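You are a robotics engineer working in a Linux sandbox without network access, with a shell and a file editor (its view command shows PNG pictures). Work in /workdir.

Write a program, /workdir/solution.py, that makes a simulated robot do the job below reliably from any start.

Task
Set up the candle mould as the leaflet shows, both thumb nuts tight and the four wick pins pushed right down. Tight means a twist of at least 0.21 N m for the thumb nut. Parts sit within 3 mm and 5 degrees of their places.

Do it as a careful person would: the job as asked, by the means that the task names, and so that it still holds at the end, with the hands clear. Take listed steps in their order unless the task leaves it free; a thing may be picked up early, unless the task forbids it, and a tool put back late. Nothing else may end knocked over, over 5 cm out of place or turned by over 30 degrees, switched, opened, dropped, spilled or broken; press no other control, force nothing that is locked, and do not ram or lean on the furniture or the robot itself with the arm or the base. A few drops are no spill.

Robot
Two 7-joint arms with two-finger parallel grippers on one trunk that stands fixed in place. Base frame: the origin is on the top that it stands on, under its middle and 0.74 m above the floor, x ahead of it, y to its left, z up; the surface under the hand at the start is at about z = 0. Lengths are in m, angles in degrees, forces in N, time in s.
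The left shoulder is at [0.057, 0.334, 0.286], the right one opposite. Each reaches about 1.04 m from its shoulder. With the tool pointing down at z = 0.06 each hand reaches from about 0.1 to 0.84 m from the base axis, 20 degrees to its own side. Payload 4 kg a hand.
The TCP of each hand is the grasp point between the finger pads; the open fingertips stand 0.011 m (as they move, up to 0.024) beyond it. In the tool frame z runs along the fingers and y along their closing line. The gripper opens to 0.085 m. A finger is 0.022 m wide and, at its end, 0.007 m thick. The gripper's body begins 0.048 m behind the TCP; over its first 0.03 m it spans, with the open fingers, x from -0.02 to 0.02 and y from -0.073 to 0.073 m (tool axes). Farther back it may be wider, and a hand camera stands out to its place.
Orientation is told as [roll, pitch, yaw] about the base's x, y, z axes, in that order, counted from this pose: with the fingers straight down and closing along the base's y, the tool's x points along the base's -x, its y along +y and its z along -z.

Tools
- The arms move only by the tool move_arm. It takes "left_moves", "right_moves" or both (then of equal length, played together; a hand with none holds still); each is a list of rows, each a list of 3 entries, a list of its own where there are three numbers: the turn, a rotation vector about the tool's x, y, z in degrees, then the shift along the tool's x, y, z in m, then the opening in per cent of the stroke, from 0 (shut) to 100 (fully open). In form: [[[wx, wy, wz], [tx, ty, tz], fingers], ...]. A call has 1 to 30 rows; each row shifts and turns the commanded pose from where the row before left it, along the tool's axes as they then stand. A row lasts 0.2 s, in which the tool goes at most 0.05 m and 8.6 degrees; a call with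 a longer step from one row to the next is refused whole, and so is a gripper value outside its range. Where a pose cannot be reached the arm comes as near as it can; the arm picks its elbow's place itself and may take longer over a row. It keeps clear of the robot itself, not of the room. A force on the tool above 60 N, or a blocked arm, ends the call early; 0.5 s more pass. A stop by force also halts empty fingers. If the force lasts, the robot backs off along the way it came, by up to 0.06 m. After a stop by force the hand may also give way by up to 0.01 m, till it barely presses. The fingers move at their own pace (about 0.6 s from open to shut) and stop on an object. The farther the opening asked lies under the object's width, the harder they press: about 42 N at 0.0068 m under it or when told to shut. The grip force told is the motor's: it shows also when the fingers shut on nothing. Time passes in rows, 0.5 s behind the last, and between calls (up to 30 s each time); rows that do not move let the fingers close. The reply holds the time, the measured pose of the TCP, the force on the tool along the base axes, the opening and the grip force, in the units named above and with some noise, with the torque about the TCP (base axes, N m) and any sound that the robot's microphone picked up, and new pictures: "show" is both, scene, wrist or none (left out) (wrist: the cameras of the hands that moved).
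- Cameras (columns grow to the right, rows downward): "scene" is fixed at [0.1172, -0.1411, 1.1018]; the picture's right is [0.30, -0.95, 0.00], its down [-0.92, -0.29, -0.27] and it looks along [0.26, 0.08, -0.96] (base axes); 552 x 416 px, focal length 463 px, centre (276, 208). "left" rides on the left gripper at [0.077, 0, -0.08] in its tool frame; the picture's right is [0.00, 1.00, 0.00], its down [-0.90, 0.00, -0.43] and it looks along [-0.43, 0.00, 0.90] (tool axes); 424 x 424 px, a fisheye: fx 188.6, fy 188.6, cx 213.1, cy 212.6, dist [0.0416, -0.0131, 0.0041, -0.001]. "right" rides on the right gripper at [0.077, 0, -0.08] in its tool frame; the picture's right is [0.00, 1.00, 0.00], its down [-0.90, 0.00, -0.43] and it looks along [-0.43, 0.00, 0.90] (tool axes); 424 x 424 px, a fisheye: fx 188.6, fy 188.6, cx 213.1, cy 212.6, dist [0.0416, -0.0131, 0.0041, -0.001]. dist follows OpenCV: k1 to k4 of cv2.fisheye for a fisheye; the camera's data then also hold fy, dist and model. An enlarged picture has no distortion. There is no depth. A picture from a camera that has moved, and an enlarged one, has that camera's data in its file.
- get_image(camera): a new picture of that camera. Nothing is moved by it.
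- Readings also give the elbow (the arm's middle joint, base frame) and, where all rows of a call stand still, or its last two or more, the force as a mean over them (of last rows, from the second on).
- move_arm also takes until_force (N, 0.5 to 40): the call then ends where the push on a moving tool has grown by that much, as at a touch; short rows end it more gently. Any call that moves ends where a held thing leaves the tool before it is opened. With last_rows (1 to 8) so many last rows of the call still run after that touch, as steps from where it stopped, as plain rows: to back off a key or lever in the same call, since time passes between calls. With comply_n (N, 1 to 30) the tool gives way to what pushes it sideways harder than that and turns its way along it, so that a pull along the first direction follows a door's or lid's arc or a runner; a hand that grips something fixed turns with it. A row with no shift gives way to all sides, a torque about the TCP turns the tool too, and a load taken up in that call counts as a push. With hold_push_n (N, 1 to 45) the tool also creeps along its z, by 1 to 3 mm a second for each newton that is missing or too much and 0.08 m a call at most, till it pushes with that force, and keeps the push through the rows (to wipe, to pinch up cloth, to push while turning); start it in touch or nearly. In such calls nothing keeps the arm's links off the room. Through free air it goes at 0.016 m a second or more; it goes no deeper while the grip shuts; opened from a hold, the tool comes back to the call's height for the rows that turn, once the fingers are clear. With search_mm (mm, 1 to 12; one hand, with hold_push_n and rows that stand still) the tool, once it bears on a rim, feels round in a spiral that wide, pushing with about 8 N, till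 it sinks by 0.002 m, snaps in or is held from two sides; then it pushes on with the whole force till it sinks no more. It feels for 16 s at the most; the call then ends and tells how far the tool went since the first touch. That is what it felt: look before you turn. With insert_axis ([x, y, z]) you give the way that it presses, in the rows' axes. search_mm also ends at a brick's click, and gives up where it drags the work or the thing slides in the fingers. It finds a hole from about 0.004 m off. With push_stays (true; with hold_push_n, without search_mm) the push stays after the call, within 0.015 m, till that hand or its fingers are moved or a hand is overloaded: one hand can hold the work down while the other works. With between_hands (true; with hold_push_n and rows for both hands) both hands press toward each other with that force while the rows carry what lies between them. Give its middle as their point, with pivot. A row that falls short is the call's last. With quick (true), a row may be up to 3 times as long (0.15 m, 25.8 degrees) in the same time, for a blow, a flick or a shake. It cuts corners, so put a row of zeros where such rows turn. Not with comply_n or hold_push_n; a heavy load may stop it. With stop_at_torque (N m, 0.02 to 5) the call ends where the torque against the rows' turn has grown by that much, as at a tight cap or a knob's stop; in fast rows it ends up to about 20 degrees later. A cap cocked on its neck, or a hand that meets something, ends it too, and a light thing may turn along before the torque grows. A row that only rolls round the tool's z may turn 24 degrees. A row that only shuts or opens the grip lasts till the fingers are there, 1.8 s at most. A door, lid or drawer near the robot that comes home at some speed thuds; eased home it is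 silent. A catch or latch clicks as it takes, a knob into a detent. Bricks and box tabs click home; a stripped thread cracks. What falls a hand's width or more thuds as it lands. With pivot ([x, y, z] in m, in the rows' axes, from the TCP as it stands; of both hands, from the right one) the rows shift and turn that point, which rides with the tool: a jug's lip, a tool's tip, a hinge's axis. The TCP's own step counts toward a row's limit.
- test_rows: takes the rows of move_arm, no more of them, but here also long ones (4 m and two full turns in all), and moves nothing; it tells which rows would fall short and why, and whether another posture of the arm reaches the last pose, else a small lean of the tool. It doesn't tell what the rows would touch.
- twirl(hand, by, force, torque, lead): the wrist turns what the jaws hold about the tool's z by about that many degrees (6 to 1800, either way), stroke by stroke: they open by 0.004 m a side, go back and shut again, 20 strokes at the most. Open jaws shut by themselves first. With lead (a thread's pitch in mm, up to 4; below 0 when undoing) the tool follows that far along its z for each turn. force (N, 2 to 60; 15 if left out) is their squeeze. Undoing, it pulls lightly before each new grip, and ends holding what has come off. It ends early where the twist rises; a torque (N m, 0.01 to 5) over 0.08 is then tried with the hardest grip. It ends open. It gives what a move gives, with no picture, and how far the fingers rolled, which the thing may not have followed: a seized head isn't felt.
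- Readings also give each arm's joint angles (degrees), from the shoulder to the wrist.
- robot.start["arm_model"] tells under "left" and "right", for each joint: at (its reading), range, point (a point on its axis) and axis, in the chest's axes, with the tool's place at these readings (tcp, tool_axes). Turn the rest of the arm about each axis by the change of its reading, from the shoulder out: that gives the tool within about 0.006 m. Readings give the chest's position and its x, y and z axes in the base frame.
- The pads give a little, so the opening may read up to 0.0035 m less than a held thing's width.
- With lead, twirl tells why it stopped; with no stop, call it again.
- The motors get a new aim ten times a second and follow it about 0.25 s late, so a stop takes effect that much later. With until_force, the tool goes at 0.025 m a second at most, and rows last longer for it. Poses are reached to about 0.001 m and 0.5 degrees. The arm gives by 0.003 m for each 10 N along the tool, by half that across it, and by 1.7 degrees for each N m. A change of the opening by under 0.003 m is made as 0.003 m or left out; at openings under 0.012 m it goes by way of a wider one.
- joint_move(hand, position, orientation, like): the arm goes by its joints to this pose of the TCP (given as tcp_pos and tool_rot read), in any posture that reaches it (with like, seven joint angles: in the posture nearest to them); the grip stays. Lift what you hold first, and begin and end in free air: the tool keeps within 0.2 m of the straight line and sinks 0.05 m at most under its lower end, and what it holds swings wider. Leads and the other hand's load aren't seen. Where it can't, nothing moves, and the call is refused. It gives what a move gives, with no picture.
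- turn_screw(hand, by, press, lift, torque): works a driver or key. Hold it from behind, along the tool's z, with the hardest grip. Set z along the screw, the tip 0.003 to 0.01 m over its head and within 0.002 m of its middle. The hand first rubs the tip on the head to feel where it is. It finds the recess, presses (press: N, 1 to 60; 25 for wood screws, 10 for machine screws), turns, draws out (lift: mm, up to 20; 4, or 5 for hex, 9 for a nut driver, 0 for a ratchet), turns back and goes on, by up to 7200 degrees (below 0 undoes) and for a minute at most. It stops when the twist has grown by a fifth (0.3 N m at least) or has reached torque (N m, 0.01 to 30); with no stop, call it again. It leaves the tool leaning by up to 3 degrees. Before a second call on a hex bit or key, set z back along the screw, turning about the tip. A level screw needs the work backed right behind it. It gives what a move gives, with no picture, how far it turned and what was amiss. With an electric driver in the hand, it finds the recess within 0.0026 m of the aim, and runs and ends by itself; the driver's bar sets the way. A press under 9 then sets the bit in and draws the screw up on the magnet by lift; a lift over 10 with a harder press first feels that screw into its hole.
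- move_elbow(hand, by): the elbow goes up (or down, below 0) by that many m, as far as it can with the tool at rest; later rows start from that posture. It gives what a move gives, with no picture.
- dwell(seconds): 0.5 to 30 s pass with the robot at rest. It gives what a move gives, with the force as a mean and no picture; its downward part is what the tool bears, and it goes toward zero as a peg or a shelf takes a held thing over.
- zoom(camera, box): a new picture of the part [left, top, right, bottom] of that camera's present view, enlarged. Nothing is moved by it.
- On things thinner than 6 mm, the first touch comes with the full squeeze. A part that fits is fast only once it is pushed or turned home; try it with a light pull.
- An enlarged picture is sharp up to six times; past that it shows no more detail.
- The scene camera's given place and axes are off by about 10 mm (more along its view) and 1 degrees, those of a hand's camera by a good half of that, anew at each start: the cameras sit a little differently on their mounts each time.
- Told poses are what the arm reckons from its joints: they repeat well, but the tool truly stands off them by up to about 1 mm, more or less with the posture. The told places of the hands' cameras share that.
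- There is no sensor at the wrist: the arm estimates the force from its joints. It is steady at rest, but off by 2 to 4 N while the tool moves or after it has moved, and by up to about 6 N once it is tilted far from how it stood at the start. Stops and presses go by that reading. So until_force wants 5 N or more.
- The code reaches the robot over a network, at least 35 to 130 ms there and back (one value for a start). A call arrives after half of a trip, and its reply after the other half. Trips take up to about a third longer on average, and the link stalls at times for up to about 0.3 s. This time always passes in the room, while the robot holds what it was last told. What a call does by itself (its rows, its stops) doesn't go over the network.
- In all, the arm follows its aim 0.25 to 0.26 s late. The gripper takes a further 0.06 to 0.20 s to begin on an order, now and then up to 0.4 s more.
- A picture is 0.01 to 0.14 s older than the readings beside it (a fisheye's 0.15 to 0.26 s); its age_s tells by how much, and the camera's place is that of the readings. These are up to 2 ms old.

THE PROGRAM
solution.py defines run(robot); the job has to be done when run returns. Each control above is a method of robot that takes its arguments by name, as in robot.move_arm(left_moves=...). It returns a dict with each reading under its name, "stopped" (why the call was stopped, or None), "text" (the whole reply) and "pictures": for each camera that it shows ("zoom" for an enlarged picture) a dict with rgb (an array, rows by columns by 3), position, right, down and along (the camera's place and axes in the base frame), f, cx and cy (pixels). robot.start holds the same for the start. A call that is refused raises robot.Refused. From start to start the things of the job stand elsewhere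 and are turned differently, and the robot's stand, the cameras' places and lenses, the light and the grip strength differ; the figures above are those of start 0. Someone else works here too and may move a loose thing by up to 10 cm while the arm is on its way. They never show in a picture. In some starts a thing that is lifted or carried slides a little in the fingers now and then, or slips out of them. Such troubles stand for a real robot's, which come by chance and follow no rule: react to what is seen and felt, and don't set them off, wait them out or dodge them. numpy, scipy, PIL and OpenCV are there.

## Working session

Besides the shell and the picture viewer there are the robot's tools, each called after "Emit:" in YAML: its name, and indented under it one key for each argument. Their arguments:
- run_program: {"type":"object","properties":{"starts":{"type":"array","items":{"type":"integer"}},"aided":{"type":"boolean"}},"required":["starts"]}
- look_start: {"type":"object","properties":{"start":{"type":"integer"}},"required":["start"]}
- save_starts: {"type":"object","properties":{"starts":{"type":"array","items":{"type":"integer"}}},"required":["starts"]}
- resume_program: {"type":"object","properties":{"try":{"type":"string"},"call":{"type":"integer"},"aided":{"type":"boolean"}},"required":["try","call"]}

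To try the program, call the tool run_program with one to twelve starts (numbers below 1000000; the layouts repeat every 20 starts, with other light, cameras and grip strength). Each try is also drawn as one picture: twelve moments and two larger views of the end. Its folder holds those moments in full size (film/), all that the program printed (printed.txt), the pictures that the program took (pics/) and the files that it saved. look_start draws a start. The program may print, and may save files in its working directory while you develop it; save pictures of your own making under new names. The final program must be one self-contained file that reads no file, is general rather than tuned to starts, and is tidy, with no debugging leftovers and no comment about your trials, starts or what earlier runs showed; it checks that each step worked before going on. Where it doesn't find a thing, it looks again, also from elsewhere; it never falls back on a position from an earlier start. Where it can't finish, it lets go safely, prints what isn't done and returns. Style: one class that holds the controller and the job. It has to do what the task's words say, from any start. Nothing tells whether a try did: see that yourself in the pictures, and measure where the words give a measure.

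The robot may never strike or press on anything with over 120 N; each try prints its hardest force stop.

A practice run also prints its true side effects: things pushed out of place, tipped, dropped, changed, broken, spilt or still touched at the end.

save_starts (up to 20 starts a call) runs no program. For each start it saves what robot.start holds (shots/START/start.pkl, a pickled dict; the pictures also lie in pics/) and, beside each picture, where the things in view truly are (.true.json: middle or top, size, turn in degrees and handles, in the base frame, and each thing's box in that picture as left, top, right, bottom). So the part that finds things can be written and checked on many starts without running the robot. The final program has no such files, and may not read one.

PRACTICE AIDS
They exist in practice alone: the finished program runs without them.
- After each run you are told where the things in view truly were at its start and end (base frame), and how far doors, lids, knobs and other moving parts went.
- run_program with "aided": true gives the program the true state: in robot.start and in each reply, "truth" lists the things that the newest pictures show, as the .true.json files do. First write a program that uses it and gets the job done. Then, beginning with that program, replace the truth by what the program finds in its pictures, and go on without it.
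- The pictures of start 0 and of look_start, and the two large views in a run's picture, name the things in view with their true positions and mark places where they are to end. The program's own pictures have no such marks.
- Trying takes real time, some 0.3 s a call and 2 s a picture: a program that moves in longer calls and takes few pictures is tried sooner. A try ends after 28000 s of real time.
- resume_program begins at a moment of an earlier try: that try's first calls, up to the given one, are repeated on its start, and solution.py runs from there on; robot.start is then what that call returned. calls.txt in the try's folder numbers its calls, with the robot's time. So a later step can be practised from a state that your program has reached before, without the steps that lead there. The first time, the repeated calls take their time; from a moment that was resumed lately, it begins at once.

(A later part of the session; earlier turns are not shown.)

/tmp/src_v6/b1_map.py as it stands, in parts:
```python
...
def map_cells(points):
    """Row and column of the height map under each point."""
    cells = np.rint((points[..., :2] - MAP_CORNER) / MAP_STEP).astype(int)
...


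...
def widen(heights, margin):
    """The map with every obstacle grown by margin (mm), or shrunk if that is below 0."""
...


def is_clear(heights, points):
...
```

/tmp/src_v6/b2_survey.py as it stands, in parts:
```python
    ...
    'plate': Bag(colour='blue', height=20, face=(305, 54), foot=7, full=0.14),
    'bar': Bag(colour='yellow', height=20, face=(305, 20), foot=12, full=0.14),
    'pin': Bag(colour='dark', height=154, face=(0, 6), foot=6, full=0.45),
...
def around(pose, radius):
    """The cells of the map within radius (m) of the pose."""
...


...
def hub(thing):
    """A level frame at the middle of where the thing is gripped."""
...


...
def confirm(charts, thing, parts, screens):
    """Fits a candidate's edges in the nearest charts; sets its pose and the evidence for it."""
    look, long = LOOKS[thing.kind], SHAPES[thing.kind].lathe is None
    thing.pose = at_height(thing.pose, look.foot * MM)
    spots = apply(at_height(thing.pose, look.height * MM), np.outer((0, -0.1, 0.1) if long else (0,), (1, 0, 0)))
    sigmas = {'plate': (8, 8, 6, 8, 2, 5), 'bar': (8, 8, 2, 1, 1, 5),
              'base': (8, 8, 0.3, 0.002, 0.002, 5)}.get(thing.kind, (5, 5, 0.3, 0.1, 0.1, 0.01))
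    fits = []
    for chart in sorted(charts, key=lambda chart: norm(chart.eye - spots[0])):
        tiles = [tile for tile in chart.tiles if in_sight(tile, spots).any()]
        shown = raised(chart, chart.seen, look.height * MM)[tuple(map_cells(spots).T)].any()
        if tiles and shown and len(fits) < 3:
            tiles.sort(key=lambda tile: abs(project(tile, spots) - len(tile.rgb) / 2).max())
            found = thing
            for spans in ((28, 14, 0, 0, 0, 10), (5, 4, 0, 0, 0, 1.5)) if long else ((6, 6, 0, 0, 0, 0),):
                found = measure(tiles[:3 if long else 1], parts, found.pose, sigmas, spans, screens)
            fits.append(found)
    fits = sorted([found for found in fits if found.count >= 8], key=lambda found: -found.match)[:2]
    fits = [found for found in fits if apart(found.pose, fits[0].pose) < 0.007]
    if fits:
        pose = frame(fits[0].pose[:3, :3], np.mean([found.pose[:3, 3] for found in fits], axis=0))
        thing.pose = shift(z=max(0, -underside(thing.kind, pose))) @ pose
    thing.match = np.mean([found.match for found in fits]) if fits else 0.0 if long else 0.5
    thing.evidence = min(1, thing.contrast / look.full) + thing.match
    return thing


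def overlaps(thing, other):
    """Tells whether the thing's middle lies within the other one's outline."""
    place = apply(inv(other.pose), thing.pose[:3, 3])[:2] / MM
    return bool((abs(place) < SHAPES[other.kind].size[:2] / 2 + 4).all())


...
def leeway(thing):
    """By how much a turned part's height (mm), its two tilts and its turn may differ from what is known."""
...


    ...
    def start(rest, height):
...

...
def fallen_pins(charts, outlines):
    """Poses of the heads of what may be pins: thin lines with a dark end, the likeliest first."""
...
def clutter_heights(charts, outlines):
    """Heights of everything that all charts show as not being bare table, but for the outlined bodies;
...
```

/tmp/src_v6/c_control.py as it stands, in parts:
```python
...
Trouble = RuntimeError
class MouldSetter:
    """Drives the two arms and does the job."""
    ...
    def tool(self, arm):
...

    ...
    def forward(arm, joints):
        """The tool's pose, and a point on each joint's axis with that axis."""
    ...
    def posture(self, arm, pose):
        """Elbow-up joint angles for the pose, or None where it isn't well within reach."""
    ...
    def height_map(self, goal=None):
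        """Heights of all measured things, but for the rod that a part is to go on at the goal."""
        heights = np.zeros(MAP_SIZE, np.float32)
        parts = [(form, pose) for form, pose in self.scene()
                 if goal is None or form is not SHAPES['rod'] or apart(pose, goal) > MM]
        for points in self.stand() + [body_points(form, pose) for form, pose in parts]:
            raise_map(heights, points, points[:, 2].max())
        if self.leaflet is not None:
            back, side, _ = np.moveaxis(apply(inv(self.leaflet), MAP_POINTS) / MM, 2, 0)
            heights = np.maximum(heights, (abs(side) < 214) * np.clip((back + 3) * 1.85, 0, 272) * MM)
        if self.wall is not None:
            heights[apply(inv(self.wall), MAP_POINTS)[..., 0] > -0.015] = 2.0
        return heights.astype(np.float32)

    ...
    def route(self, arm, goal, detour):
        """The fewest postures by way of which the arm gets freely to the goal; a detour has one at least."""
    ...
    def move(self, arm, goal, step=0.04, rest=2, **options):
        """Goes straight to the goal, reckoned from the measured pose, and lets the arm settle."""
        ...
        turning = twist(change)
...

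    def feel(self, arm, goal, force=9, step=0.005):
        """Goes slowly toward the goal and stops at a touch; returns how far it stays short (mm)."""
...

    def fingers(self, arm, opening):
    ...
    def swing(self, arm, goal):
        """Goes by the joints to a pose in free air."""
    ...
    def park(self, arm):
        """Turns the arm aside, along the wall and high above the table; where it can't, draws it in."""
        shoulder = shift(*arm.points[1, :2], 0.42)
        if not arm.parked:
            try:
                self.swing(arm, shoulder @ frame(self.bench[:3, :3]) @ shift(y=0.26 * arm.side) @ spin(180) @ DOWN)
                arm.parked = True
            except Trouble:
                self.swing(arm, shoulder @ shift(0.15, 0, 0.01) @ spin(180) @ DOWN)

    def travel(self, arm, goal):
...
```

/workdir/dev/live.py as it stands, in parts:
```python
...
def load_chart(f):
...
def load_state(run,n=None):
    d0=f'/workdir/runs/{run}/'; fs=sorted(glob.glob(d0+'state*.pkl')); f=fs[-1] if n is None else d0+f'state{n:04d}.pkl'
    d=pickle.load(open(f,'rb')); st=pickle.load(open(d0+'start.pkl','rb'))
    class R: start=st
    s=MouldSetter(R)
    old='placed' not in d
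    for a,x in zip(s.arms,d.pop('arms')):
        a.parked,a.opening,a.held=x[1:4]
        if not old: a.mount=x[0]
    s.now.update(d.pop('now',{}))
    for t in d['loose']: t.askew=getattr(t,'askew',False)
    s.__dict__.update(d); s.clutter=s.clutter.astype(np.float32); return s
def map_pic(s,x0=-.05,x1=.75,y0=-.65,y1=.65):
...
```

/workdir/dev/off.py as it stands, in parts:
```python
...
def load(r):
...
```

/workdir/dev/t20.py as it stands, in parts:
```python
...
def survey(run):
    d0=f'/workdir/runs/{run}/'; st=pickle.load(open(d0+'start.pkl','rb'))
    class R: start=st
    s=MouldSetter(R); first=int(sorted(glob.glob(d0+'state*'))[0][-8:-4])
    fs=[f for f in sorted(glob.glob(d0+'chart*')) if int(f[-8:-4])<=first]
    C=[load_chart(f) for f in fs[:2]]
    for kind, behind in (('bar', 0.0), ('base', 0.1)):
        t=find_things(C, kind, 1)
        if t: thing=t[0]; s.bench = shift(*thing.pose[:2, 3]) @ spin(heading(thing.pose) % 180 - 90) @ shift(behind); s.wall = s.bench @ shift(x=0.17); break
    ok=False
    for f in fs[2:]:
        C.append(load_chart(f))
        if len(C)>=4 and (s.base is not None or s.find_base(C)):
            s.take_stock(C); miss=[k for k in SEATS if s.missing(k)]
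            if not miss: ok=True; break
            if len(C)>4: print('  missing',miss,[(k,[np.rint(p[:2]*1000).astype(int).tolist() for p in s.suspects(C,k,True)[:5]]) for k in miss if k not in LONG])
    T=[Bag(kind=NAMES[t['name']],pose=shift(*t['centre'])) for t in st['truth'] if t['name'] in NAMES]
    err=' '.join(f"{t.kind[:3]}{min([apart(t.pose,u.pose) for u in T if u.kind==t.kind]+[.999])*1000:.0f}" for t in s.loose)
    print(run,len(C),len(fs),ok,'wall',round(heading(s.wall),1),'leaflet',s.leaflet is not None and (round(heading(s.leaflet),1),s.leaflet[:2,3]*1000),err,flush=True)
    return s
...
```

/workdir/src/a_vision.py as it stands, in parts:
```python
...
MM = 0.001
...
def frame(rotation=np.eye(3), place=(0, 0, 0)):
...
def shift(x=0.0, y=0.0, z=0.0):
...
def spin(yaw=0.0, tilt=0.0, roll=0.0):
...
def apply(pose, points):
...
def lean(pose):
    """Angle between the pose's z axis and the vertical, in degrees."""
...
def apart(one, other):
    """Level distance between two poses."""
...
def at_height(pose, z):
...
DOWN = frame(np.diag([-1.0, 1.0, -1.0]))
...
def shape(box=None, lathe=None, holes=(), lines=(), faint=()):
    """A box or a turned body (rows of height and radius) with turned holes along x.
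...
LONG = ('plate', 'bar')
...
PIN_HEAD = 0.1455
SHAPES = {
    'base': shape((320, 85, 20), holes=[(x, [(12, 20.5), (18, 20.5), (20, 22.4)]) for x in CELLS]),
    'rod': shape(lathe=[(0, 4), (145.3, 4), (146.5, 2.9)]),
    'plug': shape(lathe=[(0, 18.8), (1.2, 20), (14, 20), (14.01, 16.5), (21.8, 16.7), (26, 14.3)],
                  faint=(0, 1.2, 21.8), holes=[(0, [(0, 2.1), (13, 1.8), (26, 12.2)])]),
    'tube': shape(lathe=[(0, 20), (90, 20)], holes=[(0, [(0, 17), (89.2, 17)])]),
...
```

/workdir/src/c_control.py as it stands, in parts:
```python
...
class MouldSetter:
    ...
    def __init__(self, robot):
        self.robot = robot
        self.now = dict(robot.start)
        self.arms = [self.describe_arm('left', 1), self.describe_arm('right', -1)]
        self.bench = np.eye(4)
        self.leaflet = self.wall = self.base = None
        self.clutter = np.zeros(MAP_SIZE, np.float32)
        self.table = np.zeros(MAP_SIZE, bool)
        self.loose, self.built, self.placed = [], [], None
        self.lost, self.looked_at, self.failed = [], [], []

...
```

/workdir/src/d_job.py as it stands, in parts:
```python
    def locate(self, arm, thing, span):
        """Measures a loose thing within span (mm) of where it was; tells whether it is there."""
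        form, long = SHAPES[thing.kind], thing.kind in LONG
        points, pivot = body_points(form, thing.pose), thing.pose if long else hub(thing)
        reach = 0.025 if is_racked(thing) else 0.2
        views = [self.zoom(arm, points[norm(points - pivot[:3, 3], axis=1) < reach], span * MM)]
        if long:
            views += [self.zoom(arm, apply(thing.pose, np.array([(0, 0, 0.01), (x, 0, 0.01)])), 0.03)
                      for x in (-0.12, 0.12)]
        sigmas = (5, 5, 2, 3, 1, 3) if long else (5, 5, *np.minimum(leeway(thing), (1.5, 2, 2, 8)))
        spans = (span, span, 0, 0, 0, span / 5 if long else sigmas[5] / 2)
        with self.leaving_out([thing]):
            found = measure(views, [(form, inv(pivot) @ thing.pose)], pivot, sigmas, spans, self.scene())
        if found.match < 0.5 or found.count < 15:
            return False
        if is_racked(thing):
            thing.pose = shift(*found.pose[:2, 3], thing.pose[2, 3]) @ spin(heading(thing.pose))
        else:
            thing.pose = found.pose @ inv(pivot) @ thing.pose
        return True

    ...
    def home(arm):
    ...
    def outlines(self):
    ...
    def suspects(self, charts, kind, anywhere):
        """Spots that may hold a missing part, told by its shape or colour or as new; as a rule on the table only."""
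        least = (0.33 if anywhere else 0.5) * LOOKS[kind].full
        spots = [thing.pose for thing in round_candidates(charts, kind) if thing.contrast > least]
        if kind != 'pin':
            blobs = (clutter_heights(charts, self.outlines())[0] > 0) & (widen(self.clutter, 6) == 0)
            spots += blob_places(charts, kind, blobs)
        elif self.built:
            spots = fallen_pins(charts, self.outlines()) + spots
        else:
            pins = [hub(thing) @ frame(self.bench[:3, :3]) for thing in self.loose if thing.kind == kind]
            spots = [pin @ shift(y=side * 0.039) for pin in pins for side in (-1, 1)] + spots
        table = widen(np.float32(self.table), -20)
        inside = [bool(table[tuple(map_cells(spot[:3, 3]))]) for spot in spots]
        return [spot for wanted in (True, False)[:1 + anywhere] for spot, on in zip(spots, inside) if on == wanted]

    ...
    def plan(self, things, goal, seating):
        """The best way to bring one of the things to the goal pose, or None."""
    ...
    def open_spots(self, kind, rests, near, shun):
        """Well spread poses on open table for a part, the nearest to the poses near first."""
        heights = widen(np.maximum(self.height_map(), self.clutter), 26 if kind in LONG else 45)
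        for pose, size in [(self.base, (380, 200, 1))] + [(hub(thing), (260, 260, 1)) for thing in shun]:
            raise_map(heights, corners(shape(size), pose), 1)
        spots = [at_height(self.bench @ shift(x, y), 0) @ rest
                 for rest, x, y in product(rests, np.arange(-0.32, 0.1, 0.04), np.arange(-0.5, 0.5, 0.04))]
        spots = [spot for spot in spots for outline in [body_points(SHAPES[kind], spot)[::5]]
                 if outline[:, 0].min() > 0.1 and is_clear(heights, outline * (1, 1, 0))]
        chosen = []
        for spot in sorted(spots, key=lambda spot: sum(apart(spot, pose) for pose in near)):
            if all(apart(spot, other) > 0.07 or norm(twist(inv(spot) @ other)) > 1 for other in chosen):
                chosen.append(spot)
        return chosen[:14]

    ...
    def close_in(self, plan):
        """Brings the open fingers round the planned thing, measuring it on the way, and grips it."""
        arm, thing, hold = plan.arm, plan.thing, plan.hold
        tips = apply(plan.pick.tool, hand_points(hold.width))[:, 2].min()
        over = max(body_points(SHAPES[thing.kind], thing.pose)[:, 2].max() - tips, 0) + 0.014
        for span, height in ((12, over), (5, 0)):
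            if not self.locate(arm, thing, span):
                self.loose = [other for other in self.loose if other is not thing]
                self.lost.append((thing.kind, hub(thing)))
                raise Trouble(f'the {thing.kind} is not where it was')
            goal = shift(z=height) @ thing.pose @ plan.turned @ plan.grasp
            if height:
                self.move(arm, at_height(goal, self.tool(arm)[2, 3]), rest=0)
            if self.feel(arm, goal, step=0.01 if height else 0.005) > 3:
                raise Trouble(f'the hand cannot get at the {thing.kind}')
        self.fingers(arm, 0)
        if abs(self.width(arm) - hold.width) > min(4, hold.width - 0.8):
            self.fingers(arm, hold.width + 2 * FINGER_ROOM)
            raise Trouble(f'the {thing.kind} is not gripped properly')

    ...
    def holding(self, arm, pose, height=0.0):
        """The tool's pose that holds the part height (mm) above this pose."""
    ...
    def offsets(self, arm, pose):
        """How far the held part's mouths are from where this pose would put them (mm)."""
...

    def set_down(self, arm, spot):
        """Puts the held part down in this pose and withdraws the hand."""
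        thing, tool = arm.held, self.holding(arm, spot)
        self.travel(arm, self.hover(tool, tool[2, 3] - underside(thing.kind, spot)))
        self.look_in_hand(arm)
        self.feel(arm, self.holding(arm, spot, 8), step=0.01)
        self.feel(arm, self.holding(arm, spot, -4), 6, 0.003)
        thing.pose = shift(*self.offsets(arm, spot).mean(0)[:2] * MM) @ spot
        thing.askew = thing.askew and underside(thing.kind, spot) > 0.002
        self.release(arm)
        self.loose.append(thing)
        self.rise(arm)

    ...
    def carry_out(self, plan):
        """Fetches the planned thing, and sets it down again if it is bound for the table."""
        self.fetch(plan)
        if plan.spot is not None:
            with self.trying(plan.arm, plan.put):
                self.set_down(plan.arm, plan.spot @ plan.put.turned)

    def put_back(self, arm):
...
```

```bash
cd /workdir && sed -n '376,381p;392,395p' runs/020_start136/log.txt | cut -c1-170; sed -n '582,615p' runs/020_start146/log.txt | cut -c1-170; ls runs/020_start146/f05[89]* runs/020_start146/f06*.jpg runs/020_start136/f04[56]*.jpg
```

```text
      #450 t832 joint l  [296.2 386.6 224.5] [36.4 54.5 51.7] F[-1.5  1.9 -1.1] T[-35  -8  34] w52.4 g0 
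    fit locate tube #452 [ 0.9 -8.4 -0. ][-0.   0.   0.6] m0.85 n57
      #453 t834 move_ l  [296.4 379.3 225.2] [36.3 54.4 52.2] F[-1.6  2.3 -2. ] T[-31 -12  35] w52.4 g0 
      #454 t841 move_ l until=9 [297.4 378.2  82.8] [35.9 54.7 52.2] F[-1.   0.4 -1. ] T[-25 -20  20] w52.4 g0 
    fit locate tube #455 [1.3 0.7 0. ][-0.   0.   0.5] m0.35 n78
!! fetch: RuntimeError the tube is not where it was
      #462 t858 move_ l  [256.1 367.4 224.5] [  0.   -0.1 150.2] F[ 0.3  0.6 -0.1] T[-11  -7   2] w52.4 g0 
      #463 t869 joint l  [293.  394.4 224.9] [-36.3  54.2 -10.1] F[-0.7  1.2 -0.5] T[-31 -23  13] w52.4 g0 
    fit locate tube #465 [-0.7 -1.5  0. ][ 0.  -0.  -2.4] m0.42 n36
!! fetch: RuntimeError the tube is not where it was
      #579 t1053 joint l  [360.1 183.9 420.4] [ 0.  -0.1 45.2] F[ 0.3 -0.3 -1.8] T[-1  3 -8] w32.3 g0 
      #581 t1056 move_ l  [360.4 183.8 420.1] [ 0.1 -0.1 45.3] F[ 0.3 -0.4 -1.8] T[ 1  2 -8] w84.8 g0 
      #589 t1059 joint l  [239.9 253.5 419.3] [-0.1 -0.1 45.3] F[-0.3 -1.  -0.7] T[ 4 -9 -5] w84.8 g0 
      #591 t1061 move_ l  [240.3 253.2 419.4] [ 0.1 -0.1 45.3] F[-0.7 -1.1 -0.9] T[  6 -13  -6] w84.8 g0 
  seek 5s bar [403.8 118.4  12. ] missing 0
  choose 1s left cost 6.8 pick 6.2 put 0.0 w20 tilt 0 bar at [433.1 109.6  11.5] lean 0
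      #599 t1067 move_ l  [240.3 253.2 419.3] [ 0.1 -0.1 45.3] F[-0.6 -1.1 -0.8] T[  6 -11  -7] w32.0 g0 
      #600 t1070 joint l  [440.3 108.4 224.8] [21.1 -0.1 86.8] F[-0.5  1.1 -1.1] T[-26   6  12] w32.0 g0 
    fit locate bar #602 [-2.1 -5.4 -1.8][-0.1 -0.6 -0.2] m0.60 n308
      #605 t1073 move_ l  [445.4 107.2 225.3] [21.1 -0.5 86.7] F[ 0.5 -0.3 -0.9] T[ 9 13 13] w32.0 g0 
      #606 t1080 move_ l until=9 [446.  107.6  62.4] [20.8 -0.8 86.8] F[ 0.3  0.4 -1. ] T[4 9 5] w32.0 g0 
    fit locate bar #607 [ 3.9 -1.8 -3.8][-7.7  0.  -0.1] m0.60 n265
      #610 t1083 move_ l until=9 [444.3 110.4  31.5] [13.4 -0.7 86.5] F[-0.6  0.2 -1.1] T[-5 -3  6] w32.0 g0 
      #611 t1084 move_ l  [446.5 109.9  33.7] [13.1 -0.5 86.6] F[ 0.6 -0.3  2.7] T[ -8 -12  -6] w0.0 g35 
      #612 t1086 move_ l  [446.4 110.   33.7] [13.1 -0.5 86.6] F[-1.1 -1.2 -2.5] T[ 11  -6 -17] w32.0 g0 
!! fetch: RuntimeError the bar is not gripped properly
!! take: RuntimeError the bar is not gripped properly
!! install: RuntimeError the bar is not gripped properly
      #613 t1086 move_ l  [444.1 110.6  51.3] [13.  -0.5 86.6] F[-0.4 -0.3 -2.6] T[ 4  0 -5] w32.0 g0 
      #614 t1088 move_ l  [447.1 109.7 225.8] [13.1 -0.5 86.5] F[ 0.3 -1.2 -1.7] T[18  8  4] w32.0 g0 
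  choose 1s left cost 7.5 pick 6.2 put 0.0 w20 tilt 0 bar at [440.4 111.1   5.9] lean 8
      #615 t1090 move_ l  [447.1 109.7 225. ] [13.3 -0.6 86.5] F[-0.2 -0.2 -2. ] T[4 5 5] w32.0 g0 
      #616 t1100 joint l  [443.8 110.7 225.2] [-13.3   0.3 -93.7] F[-0.8  0.2 -0.5] T[-7 -5  9] w32.0 g0 
    fit locate bar #618 [-2.2  8.4 -4.2][11.9  0.4  0. ] m0.89 n809
      #621 t1102 move_ l  [442.  108.4 225.5] [-25.1   0.5 -93.2] F[-0.7  1.2 -0.9] T[-19   1  16] w32.0 g0 
      #622 t1110 move_ l until=9 [441.4 109.4  54. ] [-25.    0.4 -93.1] F[-0.7 -0.4 -1.5] T[-6  1 -5] w32.0 g0 
    fit locate bar #623 [-0.5 -0.7 -1. ][-2.5  0.1 -0. ] m0.87 n331
      #626 t1113 move_ l until=9 [443.6 107.6  28. ] [-22.4  -0.2 -93.3] F[-1.8 -0.7 -0.5] T[11 10  2] w32.0 g0 stopped in row 9 (left hand): TOUCH
!! fetch: RuntimeError the hand cannot get at the bar
!! take: RuntimeError the hand cannot get at the bar
!! install: RuntimeError the hand cannot get at the bar
      #627 t1114 move_ l  [444.1 107.7  48.1] [-22.4  -0.2 -93.3] F[ 0.9 -0.7 -1.8] T[ 7 11 -3] w32.0 g0 
      #628 t1116 move_ l  [443.9 107.9 225.1] [-22.3  -0.2 -93.3] F[ 0.4  0.1 -1.6] T[-12  17   4] w32.0 g0 
!! choose: RuntimeError no bar can be reached
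runs/020_start136/f0452.jpg
runs/020_start136/f0455.jpg
runs/020_start136/f0465.jpg
runs/020_start146/f0602.jpg
runs/020_start146/f0607.jpg
runs/020_start146/f0618.jpg
runs/020_start146/f0623.jpgls: cannot access 'runs/020_start146/f05[89]*': No such file or directory
```

```bash
cd /workdir && python - <<'E'
import cv2,numpy as np
r1=np.hstack([cv2.imread(f'runs/020_start136/f{n:04d}.jpg') for n in (452,455,465)])
rows=[r1]+[cv2.imread(f'runs/020_start146/f{n:04d}.jpg') for n in (602,618,623)]
w=max(x.shape[1] for x in rows); cv2.imwrite('v/a.png',cv2.resize(np.vstack([np.pad(x,((0,0),(0,w-x.shape[1]),(0,0))) for x in rows]),None,fx=.85,fy=.85))
E
```

```text
(no output)
```

View /workdir/v/a.png

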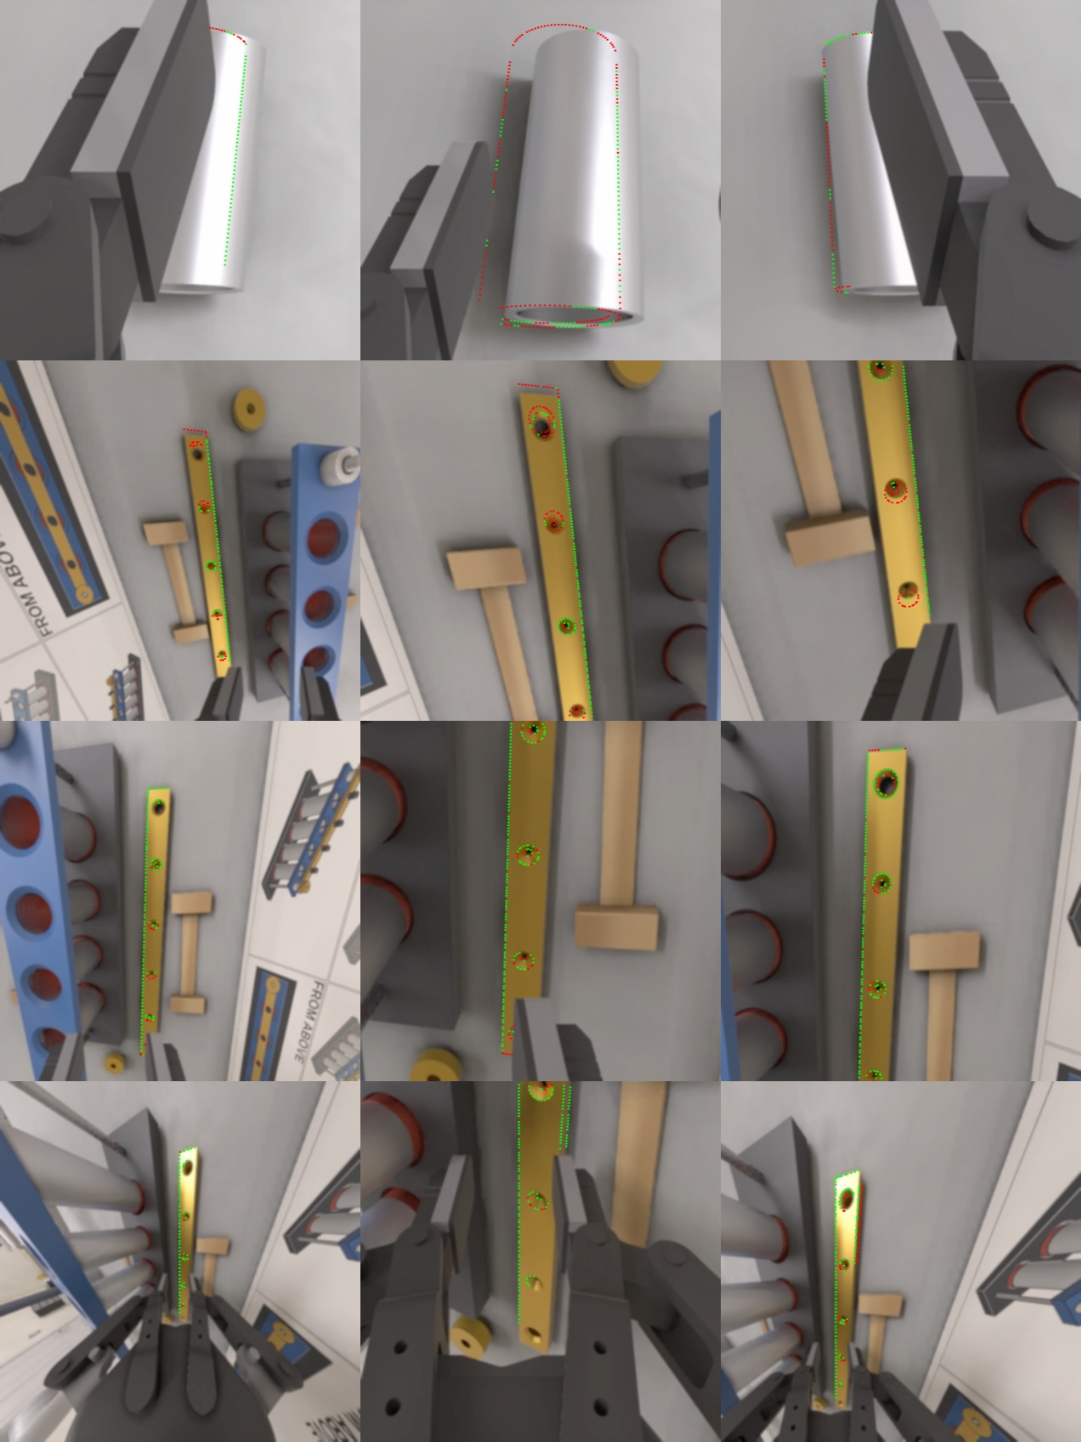

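```bash
cd /workdir && cp -r src /tmp/src_v7 && python - <<'E'
import re
def sub(f,a,b,n=1):
    s=open(f).read(); assert s.count(a)>=1,(f,a); assert n!=1 or s.count(a)==1,(f,a,s.count(a)); open(f,'w').write(s.replace(a,b))
C,D,B='src/c_control.py','src/d_job.py','src/b2_survey.py'
# second leaflet
sub(C,"""            heights = np.maximum(heights, (abs(side) < 214) * np.clip((back + 3) * 1.85, 0, 272) * MM)
""","""            # Farther to the right, the leaflets of other kits may lean along the same line.
            leaning = (abs(side) < 214) | (side < -400)
            heights = np.maximum(heights, leaning * np.clip((back + 3) * 1.85, 0, 272) * MM)
""")
# parking is not fatal
sub(C,"""        \"\"\"Turns the arm aside, along the wall and high above the table; where it can't, draws it in.\"\"\"
        shoulder = shift(*arm.points[1, :2], 0.42)
        if not arm.parked:
            try:
                self.swing(arm, shoulder @ frame(self.bench[:3, :3]) @ shift(y=0.26 * arm.side) @ spin(180) @ DOWN)
                arm.parked = True
            except Trouble:
                self.swing(arm, shoulder @ shift(0.15, 0, 0.01) @ spin(180) @ DOWN)
""","""        \"\"\"Turns the arm aside, along the wall and high above the table; where it can't, draws it in.\"\"\"
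        shoulder = shift(*arm.points[1, :2], 0.42)
        aside = frame(self.bench[:3, :3]) @ shift(y=0.26 * arm.side)
        for place in () if arm.parked else (aside, shift(0.15, 0, 0.01), shift(0.1, -0.12 * arm.side, 0.01)):
            with suppress(Trouble):
                self.swing(arm, shoulder @ place @ spin(180) @ DOWN)
                arm.parked = place is aside
                return
""")
E
python - <<'E'
import os; os.chdir('/workdir')
exec(open('/workdir/dev/live.py').read())
st=pickle.load(open('runs/020_start139/start.pkl','rb'))
class R: start=st
s=MouldSetter(R); s.bench=shift(.4424,-.0534)@spin(45.2); s.wall=s.bench@shift(x=.17)
a=s.arms[0]; J=s.posture(a,s.home(a)); s.joints=lambda a:J; s.tool=lambda a:s.forward(a,J)[0]
sh=shift(*a.points[1,:2],.42)
for pl in (shift(.15,0,.01),shift(.1,-.12,.01),shift(.12,-.15,.01),shift(.0,-.16,.01)):
    try: print(len(s.route(a,sh@pl@spin(180)@DOWN,False)))
    except Trouble as e: print(e)
E
```

```text
there is no free way for the left arm
1
1
1
```

```bash
cd /workdir && cat > dev/ed.py <<'E'
def sub(f,a,b,n=1):
    s=open(f).read(); assert s.count(a)>=1,(f,a); assert n!=1 or s.count(a)==1,(f,a,s.count(a)); open(f,'w').write(s.replace(a,b))
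A,C,D,B='src/a_vision.py','src/c_control.py','src/d_job.py','src/b2_survey.py'
E
python - <<'E'
exec(open('dev/ed.py').read())
sub(B,"""    thing.match = np.mean([found.match for found in fits]) if fits else 0.0 if long else 0.5
""","""    thing.match = np.mean([found.match for found in fits]) if fits else 0.0 if long or thing.kind == 'pin' else 0.5
""")
sub(B,"""    return bool((abs(place) < SHAPES[other.kind].size[:2] / 2 + 4).all())
""","""    return bool((abs(place) < SHAPES[other.kind].size[:2] / 2 + (16 if thing.kind == other.kind == 'pin' else 4)).all())
""")
sub(B,"""    'bar': Bag(colour='yellow', height=20, face=(305, 20), foot=12, full=0.14),""","""    'bar': Bag(colour='yellow', height=20, face=(305, 20), foot=9, full=0.14),""")
sub(B,"""'bar': (8, 8, 2, 1, 1, 5),""","""'bar': (8, 8, 6, 0.3, 1, 5),""")
sub(D,"""        sigmas = (5, 5, 2, 3, 1, 3) if long else (5, 5, *np.minimum(leeway(thing), (1.5, 2, 2, 8)))
        spans = (span, span, 0, 0, 0, span / 5 if long else sigmas[5] / 2)
""","""            sigmas, spans = (5, 5, 5, 3 if thing.kind == 'plate' else 0.5, 1, 3), (span, span, span, 0, 0, span / 5)
        else:
            sigmas = (5, 5, *np.minimum(leeway(thing), (1.5, 2, 2, 8)))
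            spans = (span, span, 0, 0, 0, sigmas[5] / 2)
""")
sub(D,"""        for span, height in ((12, over), (5, 0)):
            if not self.locate(arm, thing, span):
                self.loose = [other for other in self.loose if other is not thing]
                self.lost.append((thing.kind, hub(thing)))
                raise Trouble(f'the {thing.kind} is not where it was')
            goal = shift(z=height) @ thing.pose @ plan.turned @ plan.grasp
            if height:
                self.move(arm, at_height(goal, self.tool(arm)[2, 3]), rest=0)
            if self.feel(arm, goal, step=0.01 if height else 0.005) > 3:
                raise Trouble(f'the hand cannot get at the {thing.kind}')
        self.fingers(arm, 0)
""","""        # From high up a finger may hide the thing: only the look from just above it has to succeed.
        self.locate(arm, thing, 12)
        goal = thing.pose @ plan.turned @ plan.grasp
        self.move(arm, at_height(goal, self.tool(arm)[2, 3]), rest=0)
        for _ in range(3):
            short = self.feel(arm, shift(z=over) @ goal, step=0.01)
            if not (self.locate(arm, thing, 5) or self.locate(arm, thing, 14)):
                self.loose = [other for other in self.loose if other is not thing]
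                self.lost.append((thing.kind, hub(thing)))
                raise Trouble(f'the {thing.kind} is not where it was')
            before, goal = goal, thing.pose @ plan.turned @ plan.grasp
            if short > 3 or apart(goal, before) < 0.003:
                break
        if short > 3 or self.feel(arm, goal) > 3:
            raise Trouble(f'the hand cannot get at the {thing.kind}')
        self.fingers(arm, 0)
""")
E
cat dev/t26.py; grep -n "self.table\|\.looked_at" src/*.py
```

```text
exec(open('/workdir/dev/t20.py').read().split("if __name__")[0])
def tryit(s,kind,x):
    seat=shift(z=PROUD.get(kind,0)*MM)@s.base@seat_pose(kind,x)
    for k in range(4):
        things=[t for t in s.loose if t.kind==kind and getattr(t,'test',0)]
        t0=time.process_time()
        try: p=s.choose(things,seat)
        except Trouble as e: print('   ',e,f'{time.process_time()-t0:.0f}s'); return
        print('   ',p.arm.name,f'cost {p.cost:.1f} pick {p.pick.cost:.1f} w{p.hold.width} tips {p.hold.tips} tilt {p.tilt} yaw {p.hold.yaw}',p.thing.kind,p.spot is not None and (p.spot[:3,3]*1000,round(lean(p.spot))),f'{time.process_time()-t0:.0f}s',flush=True)
        if p.spot is None: return
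        p.thing.pose=p.spot@p.put.turned
def lay(kind,pose,xy):
    t=Bag(kind=kind,pose=pose,askew=False,test=1); t.pose=shift(*(np.array(xy)*MM-hub(t)[:2,3]))@pose; return t
if sys.argv[1]=='a':
    s=load_state('019_start139'); print(len(s.built),[(t.kind,hub(t)[:3,3]*1000,lean(t.pose)) for t in s.loose if t.kind=='spacer'])
    for t in s.loose:
        if t.kind=='spacer' and lean(t.pose)>20: t.test=1
    for a in s.arms: a.held=None
    s=load_state('019_start149'); print(len(s.built),[(t.kind,hub(t)[:3,3]*1000,lean(t.pose)) for t in s.loose])
    pk=pickle.load(open('runs/019_start149/i1297.pkl','rb')); v=mkv(pk[0][0]); th=identify(v,'pin',pk[2],pk[5],[(SHAPES[k],p) for k,p in pk[3]]); th.test=1; print(hub(th)[:3,3]*1000,th.pose[:3,3]*1000)
    s.loose=[th]; tryit(s,'pin',90)
else:
    s=load_state('019_start138'); print(len(s.built),P(s.base),[(t.kind,hub(t)[:3,3]*1000,lean(t.pose)) for t in s.loose])
    th=Bag(kind='pin',askew=True,test=1); d=unit(np.array([-.0227,.0737,-.0135])); c=np.array([.416,-.069,.041])
    th.pose=frame(turn(unit(np.cross([0,0,1],d))*np.arccos(d[2])),c-d*.0775); print(hub(th)[:3,3]*1000,lean(th.pose))
    s.loose=[th]; tryit(s,'pin',90)
src/c_control.py:116:        self.table = np.zeros(MAP_SIZE, bool)
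src/c_control.py:118:        self.lost, self.looked_at, self.failed = [], [], []
src/d_job.py:173:        self.clutter, self.table = clutter_heights(charts, self.outlines())
src/d_job.py:176:            self.table |= around(thing.pose, radius)
src/d_job.py:191:        table = widen(np.float32(self.table), -20)
src/d_job.py:217:            tried = taken + [old for other, old in self.looked_at if other == kind]
src/d_job.py:221:            self.looked_at.append((kind, spot))
src/d_job.py:233:        charts, self.looked_at = [], []
```

```bash
cd /workdir && python - <<'E'
exec(open('dev/ed.py').read())
sub(D,"""        \"\"\"Spots that may hold a missing part, told by its shape or colour or as new; as a rule on the table only.\"\"\"
""","""        \"\"\"Spots that may hold a missing part, told by its shape or colour or as new; as a rule on bare table only.\"\"\"
""")
sub(D,"""            spots = fallen_pins(charts, self.outlines()) + spots
""","""            bearing, shaft = np.maximum(self.height_map(), self.clutter) + 0.015, np.linspace((0, 0, -PIN_HEAD), 0, 40)
            spots = [head for head in fallen_pins(charts, self.outlines()) if not is_clear(bearing, apply(head, shaft))] + spots
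""")
sub(D,"""        table = widen(np.float32(self.table), -20)
        inside = [bool(table[tuple(map_cells(spot[:3, 3]))]) for spot in spots]
        return [spot for wanted in (True, False)[:1 + anywhere] for spot, on in zip(spots, inside) if on == wanted]
""","""        bare = widen(np.uint8(self.table), -20)
        areas = [bare] + [widen(widen(bare, 70), -60) * (1 - bare)] * anywhere
        return [spot for area in areas for spot in spots if area[tuple(map_cells(spot[:3, 3]))]]
""")
sub(C,"""        self.loose, self.built, self.placed = [], [], None
""","""        self.loose, self.rests, self.built, self.placed = [], [], [], None
""")
sub(D,"""        self.clutter, self.table = clutter_heights(charts, self.outlines())
""","""        self.rests = [thing.pose for thing in self.loose if thing.kind in LONG]
        self.clutter, self.table = clutter_heights(charts, self.outlines())
""")
sub(D,"""        \"\"\"Well spread poses on open table for a part, the nearest to the poses near first.\"\"\"
""","""        \"\"\"Well spread poses on open table for a part: first those nearest to the poses near, but not to the mast.\"\"\"
""")
sub(D,"""        for pose, size in [(self.base, (380, 200, 1))] + [(hub(thing), (260, 260, 1)) for thing in shun]:
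""","""        for pose, size in [(self.base, (380, 200, 1)), *((pose, (250, 130, 1)) for pose in self.rests),
                           *((hub(thing), (260, 260, 1)) for thing in shun)]:
""")
sub(D,"""        for spot in sorted(spots, key=lambda spot: sum(apart(spot, pose) for pose in near)):
""","""        spots.sort(key=lambda spot: sum(apart(spot, pose) for pose in near) - 4 * min(norm(spot[:2, 3]), 0.24))
        for spot in spots:
""")
sub(D,"""    def set_down(self, arm, spot):
        \"\"\"Puts the held part down in this pose and withdraws the hand.\"\"\"
""","""    def set_down(self, arm, spot, bare=False):
        \"\"\"Puts the held part down in this pose, if asked only on bare table, and withdraws the hand.\"\"\"
""")
sub(D,"""        self.feel(arm, self.holding(arm, spot, -4), 6, 0.003)
        thing.pose""","""        for force in (6, 10):
            if self.feel(arm, self.holding(arm, spot, -4), force, 0.003) < 7:
                break
        else:
            self.clutter[around(spot, 0.02)] = self.offsets(arm, spot)[:, 2].max() * MM
            if bare:
                raise Trouble(f'the {thing.kind} meets something on the table')
        thing.pose""")
sub(D,"""                self.set_down(plan.arm, plan.spot @ plan.put.turned)
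""","""                self.set_down(plan.arm, plan.spot @ plan.put.turned, bare=True)
""")
E
cat dev/t32.py; cat dev/mock.py | head -80
```

```text
exec(open('/workdir/dev/t20.py').read().split("if __name__")[0])
for run,head,first in (('019_start149',(431,285,7),797),('019_start138',(396,-5,29),735)):
    fs=sorted(glob.glob(f'runs/{run}/chart*')); ss=sorted(int(f[-8:-4]) for f in glob.glob(f'runs/{run}/state*'))
    s=load_state(run,max(n for n in ss if n<first)); fs=[f for f in fs if int(f[-8:-4])>first][:6]
    C=[]; print(run,head)
    for f in fs:
        C.append(load_chart(f))
        if len(C)>1:
            t=time.process_time(); r=fallen_pins(C,s.outlines())
            print(len(C),len(r),f'{time.process_time()-t:.0f}s',' '.join(f"{np.rint(p[:3,3]*1000).astype(int)}{lean(p):.0f}/{np.degrees(np.arctan2(p[1,2],p[0,2])):.0f}" for p in r[:7]),flush=True)
# kinematic mock: exercises the job's code paths (no vision). python dev/mock.py run seed p_fail
exec(open('/workdir/dev/t20.py').read().split("if __name__")[0])
import copy,collections
run,seed,PF=sys.argv[1],int(sys.argv[2]),float(sys.argv[3]); rng=np.random.default_rng(seed)
s=cached(run); world=copy.deepcopy(s.loose); cnt=collections.Counter()
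class Robot:
    class Refused(Exception): pass
    def set(r,a,pose,joints=None):
        r.pose[a.name]=pose; j=joints if joints is not None else s.posture(a,pose)
        out={a.name+'_tcp_pos':pose[:3,3].tolist(),a.name+'_tool_rot':Rotation.from_matrix((pose@DOWN)[:3,:3]).as_euler('xyz',degrees=True).tolist(),'stopped':None,'text':''}
        if j is not None: out[a.name+'_joint angles']=np.degrees(j).tolist()
        return out
    def slip(r,a,out):
        if a.held and rng.random()<PF/3:
            t=a.held; out['stopped']='the held thing left the tool'; out[a.name+'_width']=0.
            rests=lying_poses(t.kind,37)[:6]+[np.eye(4)]*3+[upside_down(t.kind)]*3*(t.kind in('plug','nut')) if t.kind not in LONG else [spin(80)]
            if t.kind=='pin': rests=rests[:6]
            spots=s.open_spots(t.kind,[rests[rng.integers(len(rests))]],(s.tool(a),),()); p=spots[rng.integers(4)]
            print('SLIP',t.kind,p[:2,3]*1000,lean(p)); fallen.append(Bag(kind=t.kind,pose=p,askew=False))
        return out
    def move_arm(r,**k):
        a=s.arms['right_moves' in k]; pose=s.tool(a); rows=k[a.name+'_moves']; assert 0<len(rows)<=30
        for w,t,f in rows:
            assert norm(w)<8.6 and norm(t)<=.05 and 0<=f<=100,(w,t,f); pose=pose@frame(turn(np.radians(w)),t)
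        if s.placed and a.held and 'until_force' in k and rng.random()<PF*2: pose=shift(z=.008)@pose
        if 'hold_push_n' in k: pose=at_height(pose,.197)
        out=r.set(a,pose); w=f*.85
        if f==0: w=a.held.width if a.held else sys._getframe(4).f_locals['hold'].width if sys._getframe(4).f_code.co_name=='close_in' else 0
        out[a.name+'_width']=w*MM; return out
    def joint_move(r,hand,position,orientation,like):
        if rng.random()<PF/3: raise r.Refused('x')
        a=s.arms[hand=='right']; ro,p,y=orientation
        return r.slip(a,r.set(a,shift(*position)@spin(y,p,ro)@DOWN,np.radians(like)))
    def dwell(r,seconds): return dict(stopped=None)
    def twirl(r,hand,by,**k):
        r.n=getattr(r,'n',0)+1
        return {'stopped':None,'text':'rose to the torque asked for'*(r.n%4!=1),'fingers rolled':3 if r.n%4==0 else 300,hand+'_width':.044}
fallen=[]; R=Robot(); R.pose={}; s.robot=R
for a in s.arms: s.now.update(R.set(a,s.home(a)))
def measure(views,parts,pivot,sigmas,spans=None,screens=()):
    who=sys._getframe(1).f_code.co_name; cnt[who]+=1; assert len(sigmas)==6
    if who=='inspect' and parts[0][0] is SHAPES['nut']: pivot=shift(z=-.006)@pivot
    return Bag(pose=pivot,match=.1 if rng.random()<PF/3 else .9,count=200)
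def view(a,box=None):
    assert box is None or (min(box)>=0 and max(box)<=424),box
    return Bag(pose=s.tool(a)@a.mount,tool=s.tool(a))
def pin_swing(view,head): return rng.normal()*1.0
s.view=view
s.chart=lambda a: Bag(whole=Bag(tool=s.tool(a)))
def identify(view,kind,place,floor,screens):
    cnt['identify']+=1
    for t in list(fallen):
        if t.kind==kind and norm(hub(t)[:2,3]-place[:2])<.03: fallen.remove(t); t.askew=rng.random()<.3; return t
_tr=triangulate
def has_colour(v,t): return True
def triangulate(views,thing,screens):
    _tr(views,thing,screens); [fallen.remove(t) for t in list(fallen) if t.kind==thing.kind]; return True
def find_things(charts,kind,count,known=()):
    out=[t for t in fallen if t.kind==kind]; [fallen.remove(t) for t in out]; return out
def suspects(charts,kind,anywhere):
    if not [t for t in fallen if t.kind==kind]:
        print('  re-add',kind); fallen.append(copy.deepcopy(next(t for t in world if t.kind==kind and all(apart(t.pose,u.pose)>.01 for u in s.loose))))
    return [t.pose@shift(z=PIN_HEAD) if kind=='pin' and lean(t.pose)>5 else hub(t) for t in fallen if t.kind==kind]
fm=s.find_missing
def find_missing(charts,kind): suspects(charts,kind,0); fm(charts,kind)
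s.suspects=suspects; s.find_missing=find_missing; s.find_base=lambda c:True; s.survey=lambda:None
import traceback
ch=s.choose
def choose(*a):
    t=time.process_time(); p=ch(*a); print(tag(p),f'lean {lean(p.thing.pose):.0f}'*(lean(p.thing.pose)>5),f'[{time.process_time()-t:.0f}s]'*(time.process_time()-t>10),end='',flush=True); return p
s.choose=choose
for n in ('install','seek','look_ahead'):
    def g(*a,f=getattr(s,n)):
        try: return f(*a)
        except Trouble as e: print('\n!!',a[:2],e); raise
        except Exception: traceback.print_exc(); raise
    setattr(s,n,g)
s.work(); print('\nbuilt',len(s.built),dict(cnt))
```

```bash
cd /workdir && python - <<'E'
exec(open('dev/ed.py').read())
sub(D,"""        for force in (6, 10):
            if self.feel(arm, self.holding(arm, spot, -4), force, 0.003) < 7:
                break
        else:
            self.clutter[around(spot, 0.02)] = self.offsets(arm, spot)[:, 2].max() * MM
            if bare:
                raise Trouble(f'the {thing.kind} meets something on the table')
""","""        if all(self.feel(arm, self.holding(arm, spot, -4), force, 0.003) > 9 for force in (6, 10)) and bare:
            self.clutter[around(spot, 0.02)] = 0.02
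            raise Trouble(f'the {thing.kind} meets something on the table')
""")
sub('dev/live.py',"    s.__dict__.update(d); s.clutter=s.clutter.astype(np.float32); return s","    s.__dict__.update(d); s.clutter=s.clutter.astype(np.float32); return s")
sub('dev/t20.py',"[(k,[np.rint(p[:2]*1000)","[(k,[np.rint(p[:2,3]*1000)")
E
cat > dev/t39.py <<'E'
# pin suspects on saved seek charts
exec(open('/workdir/dev/live.py').read())
for run,head,first in (('019_start149',(431,285,7),797),('019_start138',(396,-5,29),735),('020_start139',(523,-103,9),595),('020_start139',None,640),('020_start149',(430,238,5),1857),('020_start133',None,1000)):
    fs=sorted(glob.glob(f'runs/{run}/chart*')); ss=sorted(int(f[-8:-4]) for f in glob.glob(f'runs/{run}/state*'))
    s=load_state(run,max(n for n in ss if n<first)); fs=[f for f in fs if int(f[-8:-4])>first][:6]
    C=[]; print(run,head)
    for f in fs:
        C.append(load_chart(f))
        if len(C) in (2,4,6):
            r=s.suspects(C,'pin',len(C)>5)
            print(' ',len(C),len(r),' '.join(f"{np.rint(p[:3,3]*1000).astype(int)}{lean(p):.0f}" for p in r[:9]),flush=True)
E
python dev/t39.py
```

```text
019_start149 (431, 285, 7)
  2 12 [415 290  23]84 [ -16 -221   77]47 [442  70 154]0 [442  30 154]0 [380 352 154]0 [438  -4 154]0 [362 208 154]0 [364 370 154]0 [454 228 154]0
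  4 25 [425 291   2]90 [ -22 -141   88]33 [422 111   0]104 [ 659 -200  177]43 [421 129   9]100 [419  74   9]131 [421  44   6]116 [ -28 -230   64]64 [418  26  27]80
  6 41 [425 291   2]90 [ 659 -200  177]43 [331 278   2]90 [422 111   0]104 [237 278   2]90 [ -32 -171  162]43 [450 337  -8]106 [421 128  13]97 [419  74   9]131
019_start138 (396, -5, 29)
  2 10 [ 444 -222  154]0 [354  88 154]0 [352 148 154]0 [ 442 -258  154]0 [356 -32 154]0 [356  28 154]0 [350 -78 154]0 [530 106 154]0 [456  -2 154]0
  4 21 [376  19  42]90 [394   6  25]99 [397  -9  24]103 [ 733 -272   11]85 [ 460 -169   42]90 [ 583 -337   87]90 [266 146   2]93 [464 147   2]90 [265  60   7]87
  6 50 [389  12  42]90 [382  34   1]108 [406 -47  42]90 [ 459 -161   34]94 [ 733 -272   11]85 [ 419 -153    7]90 [ 579 -357  150]21 [727 524  12]90 [ 422 -259    3]94
020_start139 (523, -103, 9)
  2 7 [523 -98   2]90 [ 620 -276  154]0 [420 -22 154]0 [428 -44 154]0 [ 462 -162  154]0 [434  -4 154]0 [440 -76 154]0
  4 13 [ 521 -106    3]94 [ 983 -219    2]90 [ 190 -495   71]56 [ 500 -932    2]90 [ 502 -874    2]90 [ 261 -170    2]90 [ 787 -360  131]55 [ 951 -243   54]76 [ 920 -278    2]90
  6 35 [ 521 -108    7]90 [ 980 -216    2]90 [ 994 -228    2]90 [ 456 -826    2]90 [ 431 -811    8]94 [ 190 -495   71]56 [ 254 -564   67]64 [ 150 -435  169]57 [ 501 -873   42]13
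020_start139 None
  2 9 [ 980 -214    2]90 [ 447 -716   81]59 [ 502 -878    2]90 [ 502 -934    2]90 [ 966 -231    2]90 [ 448 -160  154]0 [ 416 -154  154]0 [ 618 -274  154]0 [ 418 -136  154]0
  4 14 [ 463 -835    2]90 [ 262 -580   93]55 [ 502 -871   12]158 [ 980 -214    2]90 [ 500 -932    2]90 [ 466 -864    2]93 [ 803 -321  122]26 [ 412 -807    7]87 [ 188 -497   67]61
  6 26 [ 262 -580   93]55 [ 976 -213    2]90 [ 463 -835    2]90 [ -87 -231  111]100 [ 803 -321  122]26 [ 502 -871   12]158 [ 153 -436  177]90 [ 500 -932    2]90 [ 412 -807    7]87
020_start149 (430, 238, 5)
  2 11 [ -31 -139   67]61 [263 394  12]87 [264 278   5]93 [378 352 154]0 [454 228 154]0 [438  -4 154]0 [362 208 154]0 [396 350 154]0 [346 350 154]0
020_start133 None
  2 0 
  4 9 [ 730 -285   21]82 [ 556 -356    2]90 [ 587 -418  142]21 [ 663 -531   91]31 [396 106 154]0 [394  46 154]0 [390 -14 154]0 [506   4 154]0 [374 -28 154]0
  6 38 [ 729 -287   21]82 [ 737 -335    2]90 [ 587 -418  142]21 [463 -25  14]164 [ 738 -297    2]90 [ 422 -190    2]90 [468 343 122]29 [ 422 -309    2]90 [ 663 -531   91]31
```

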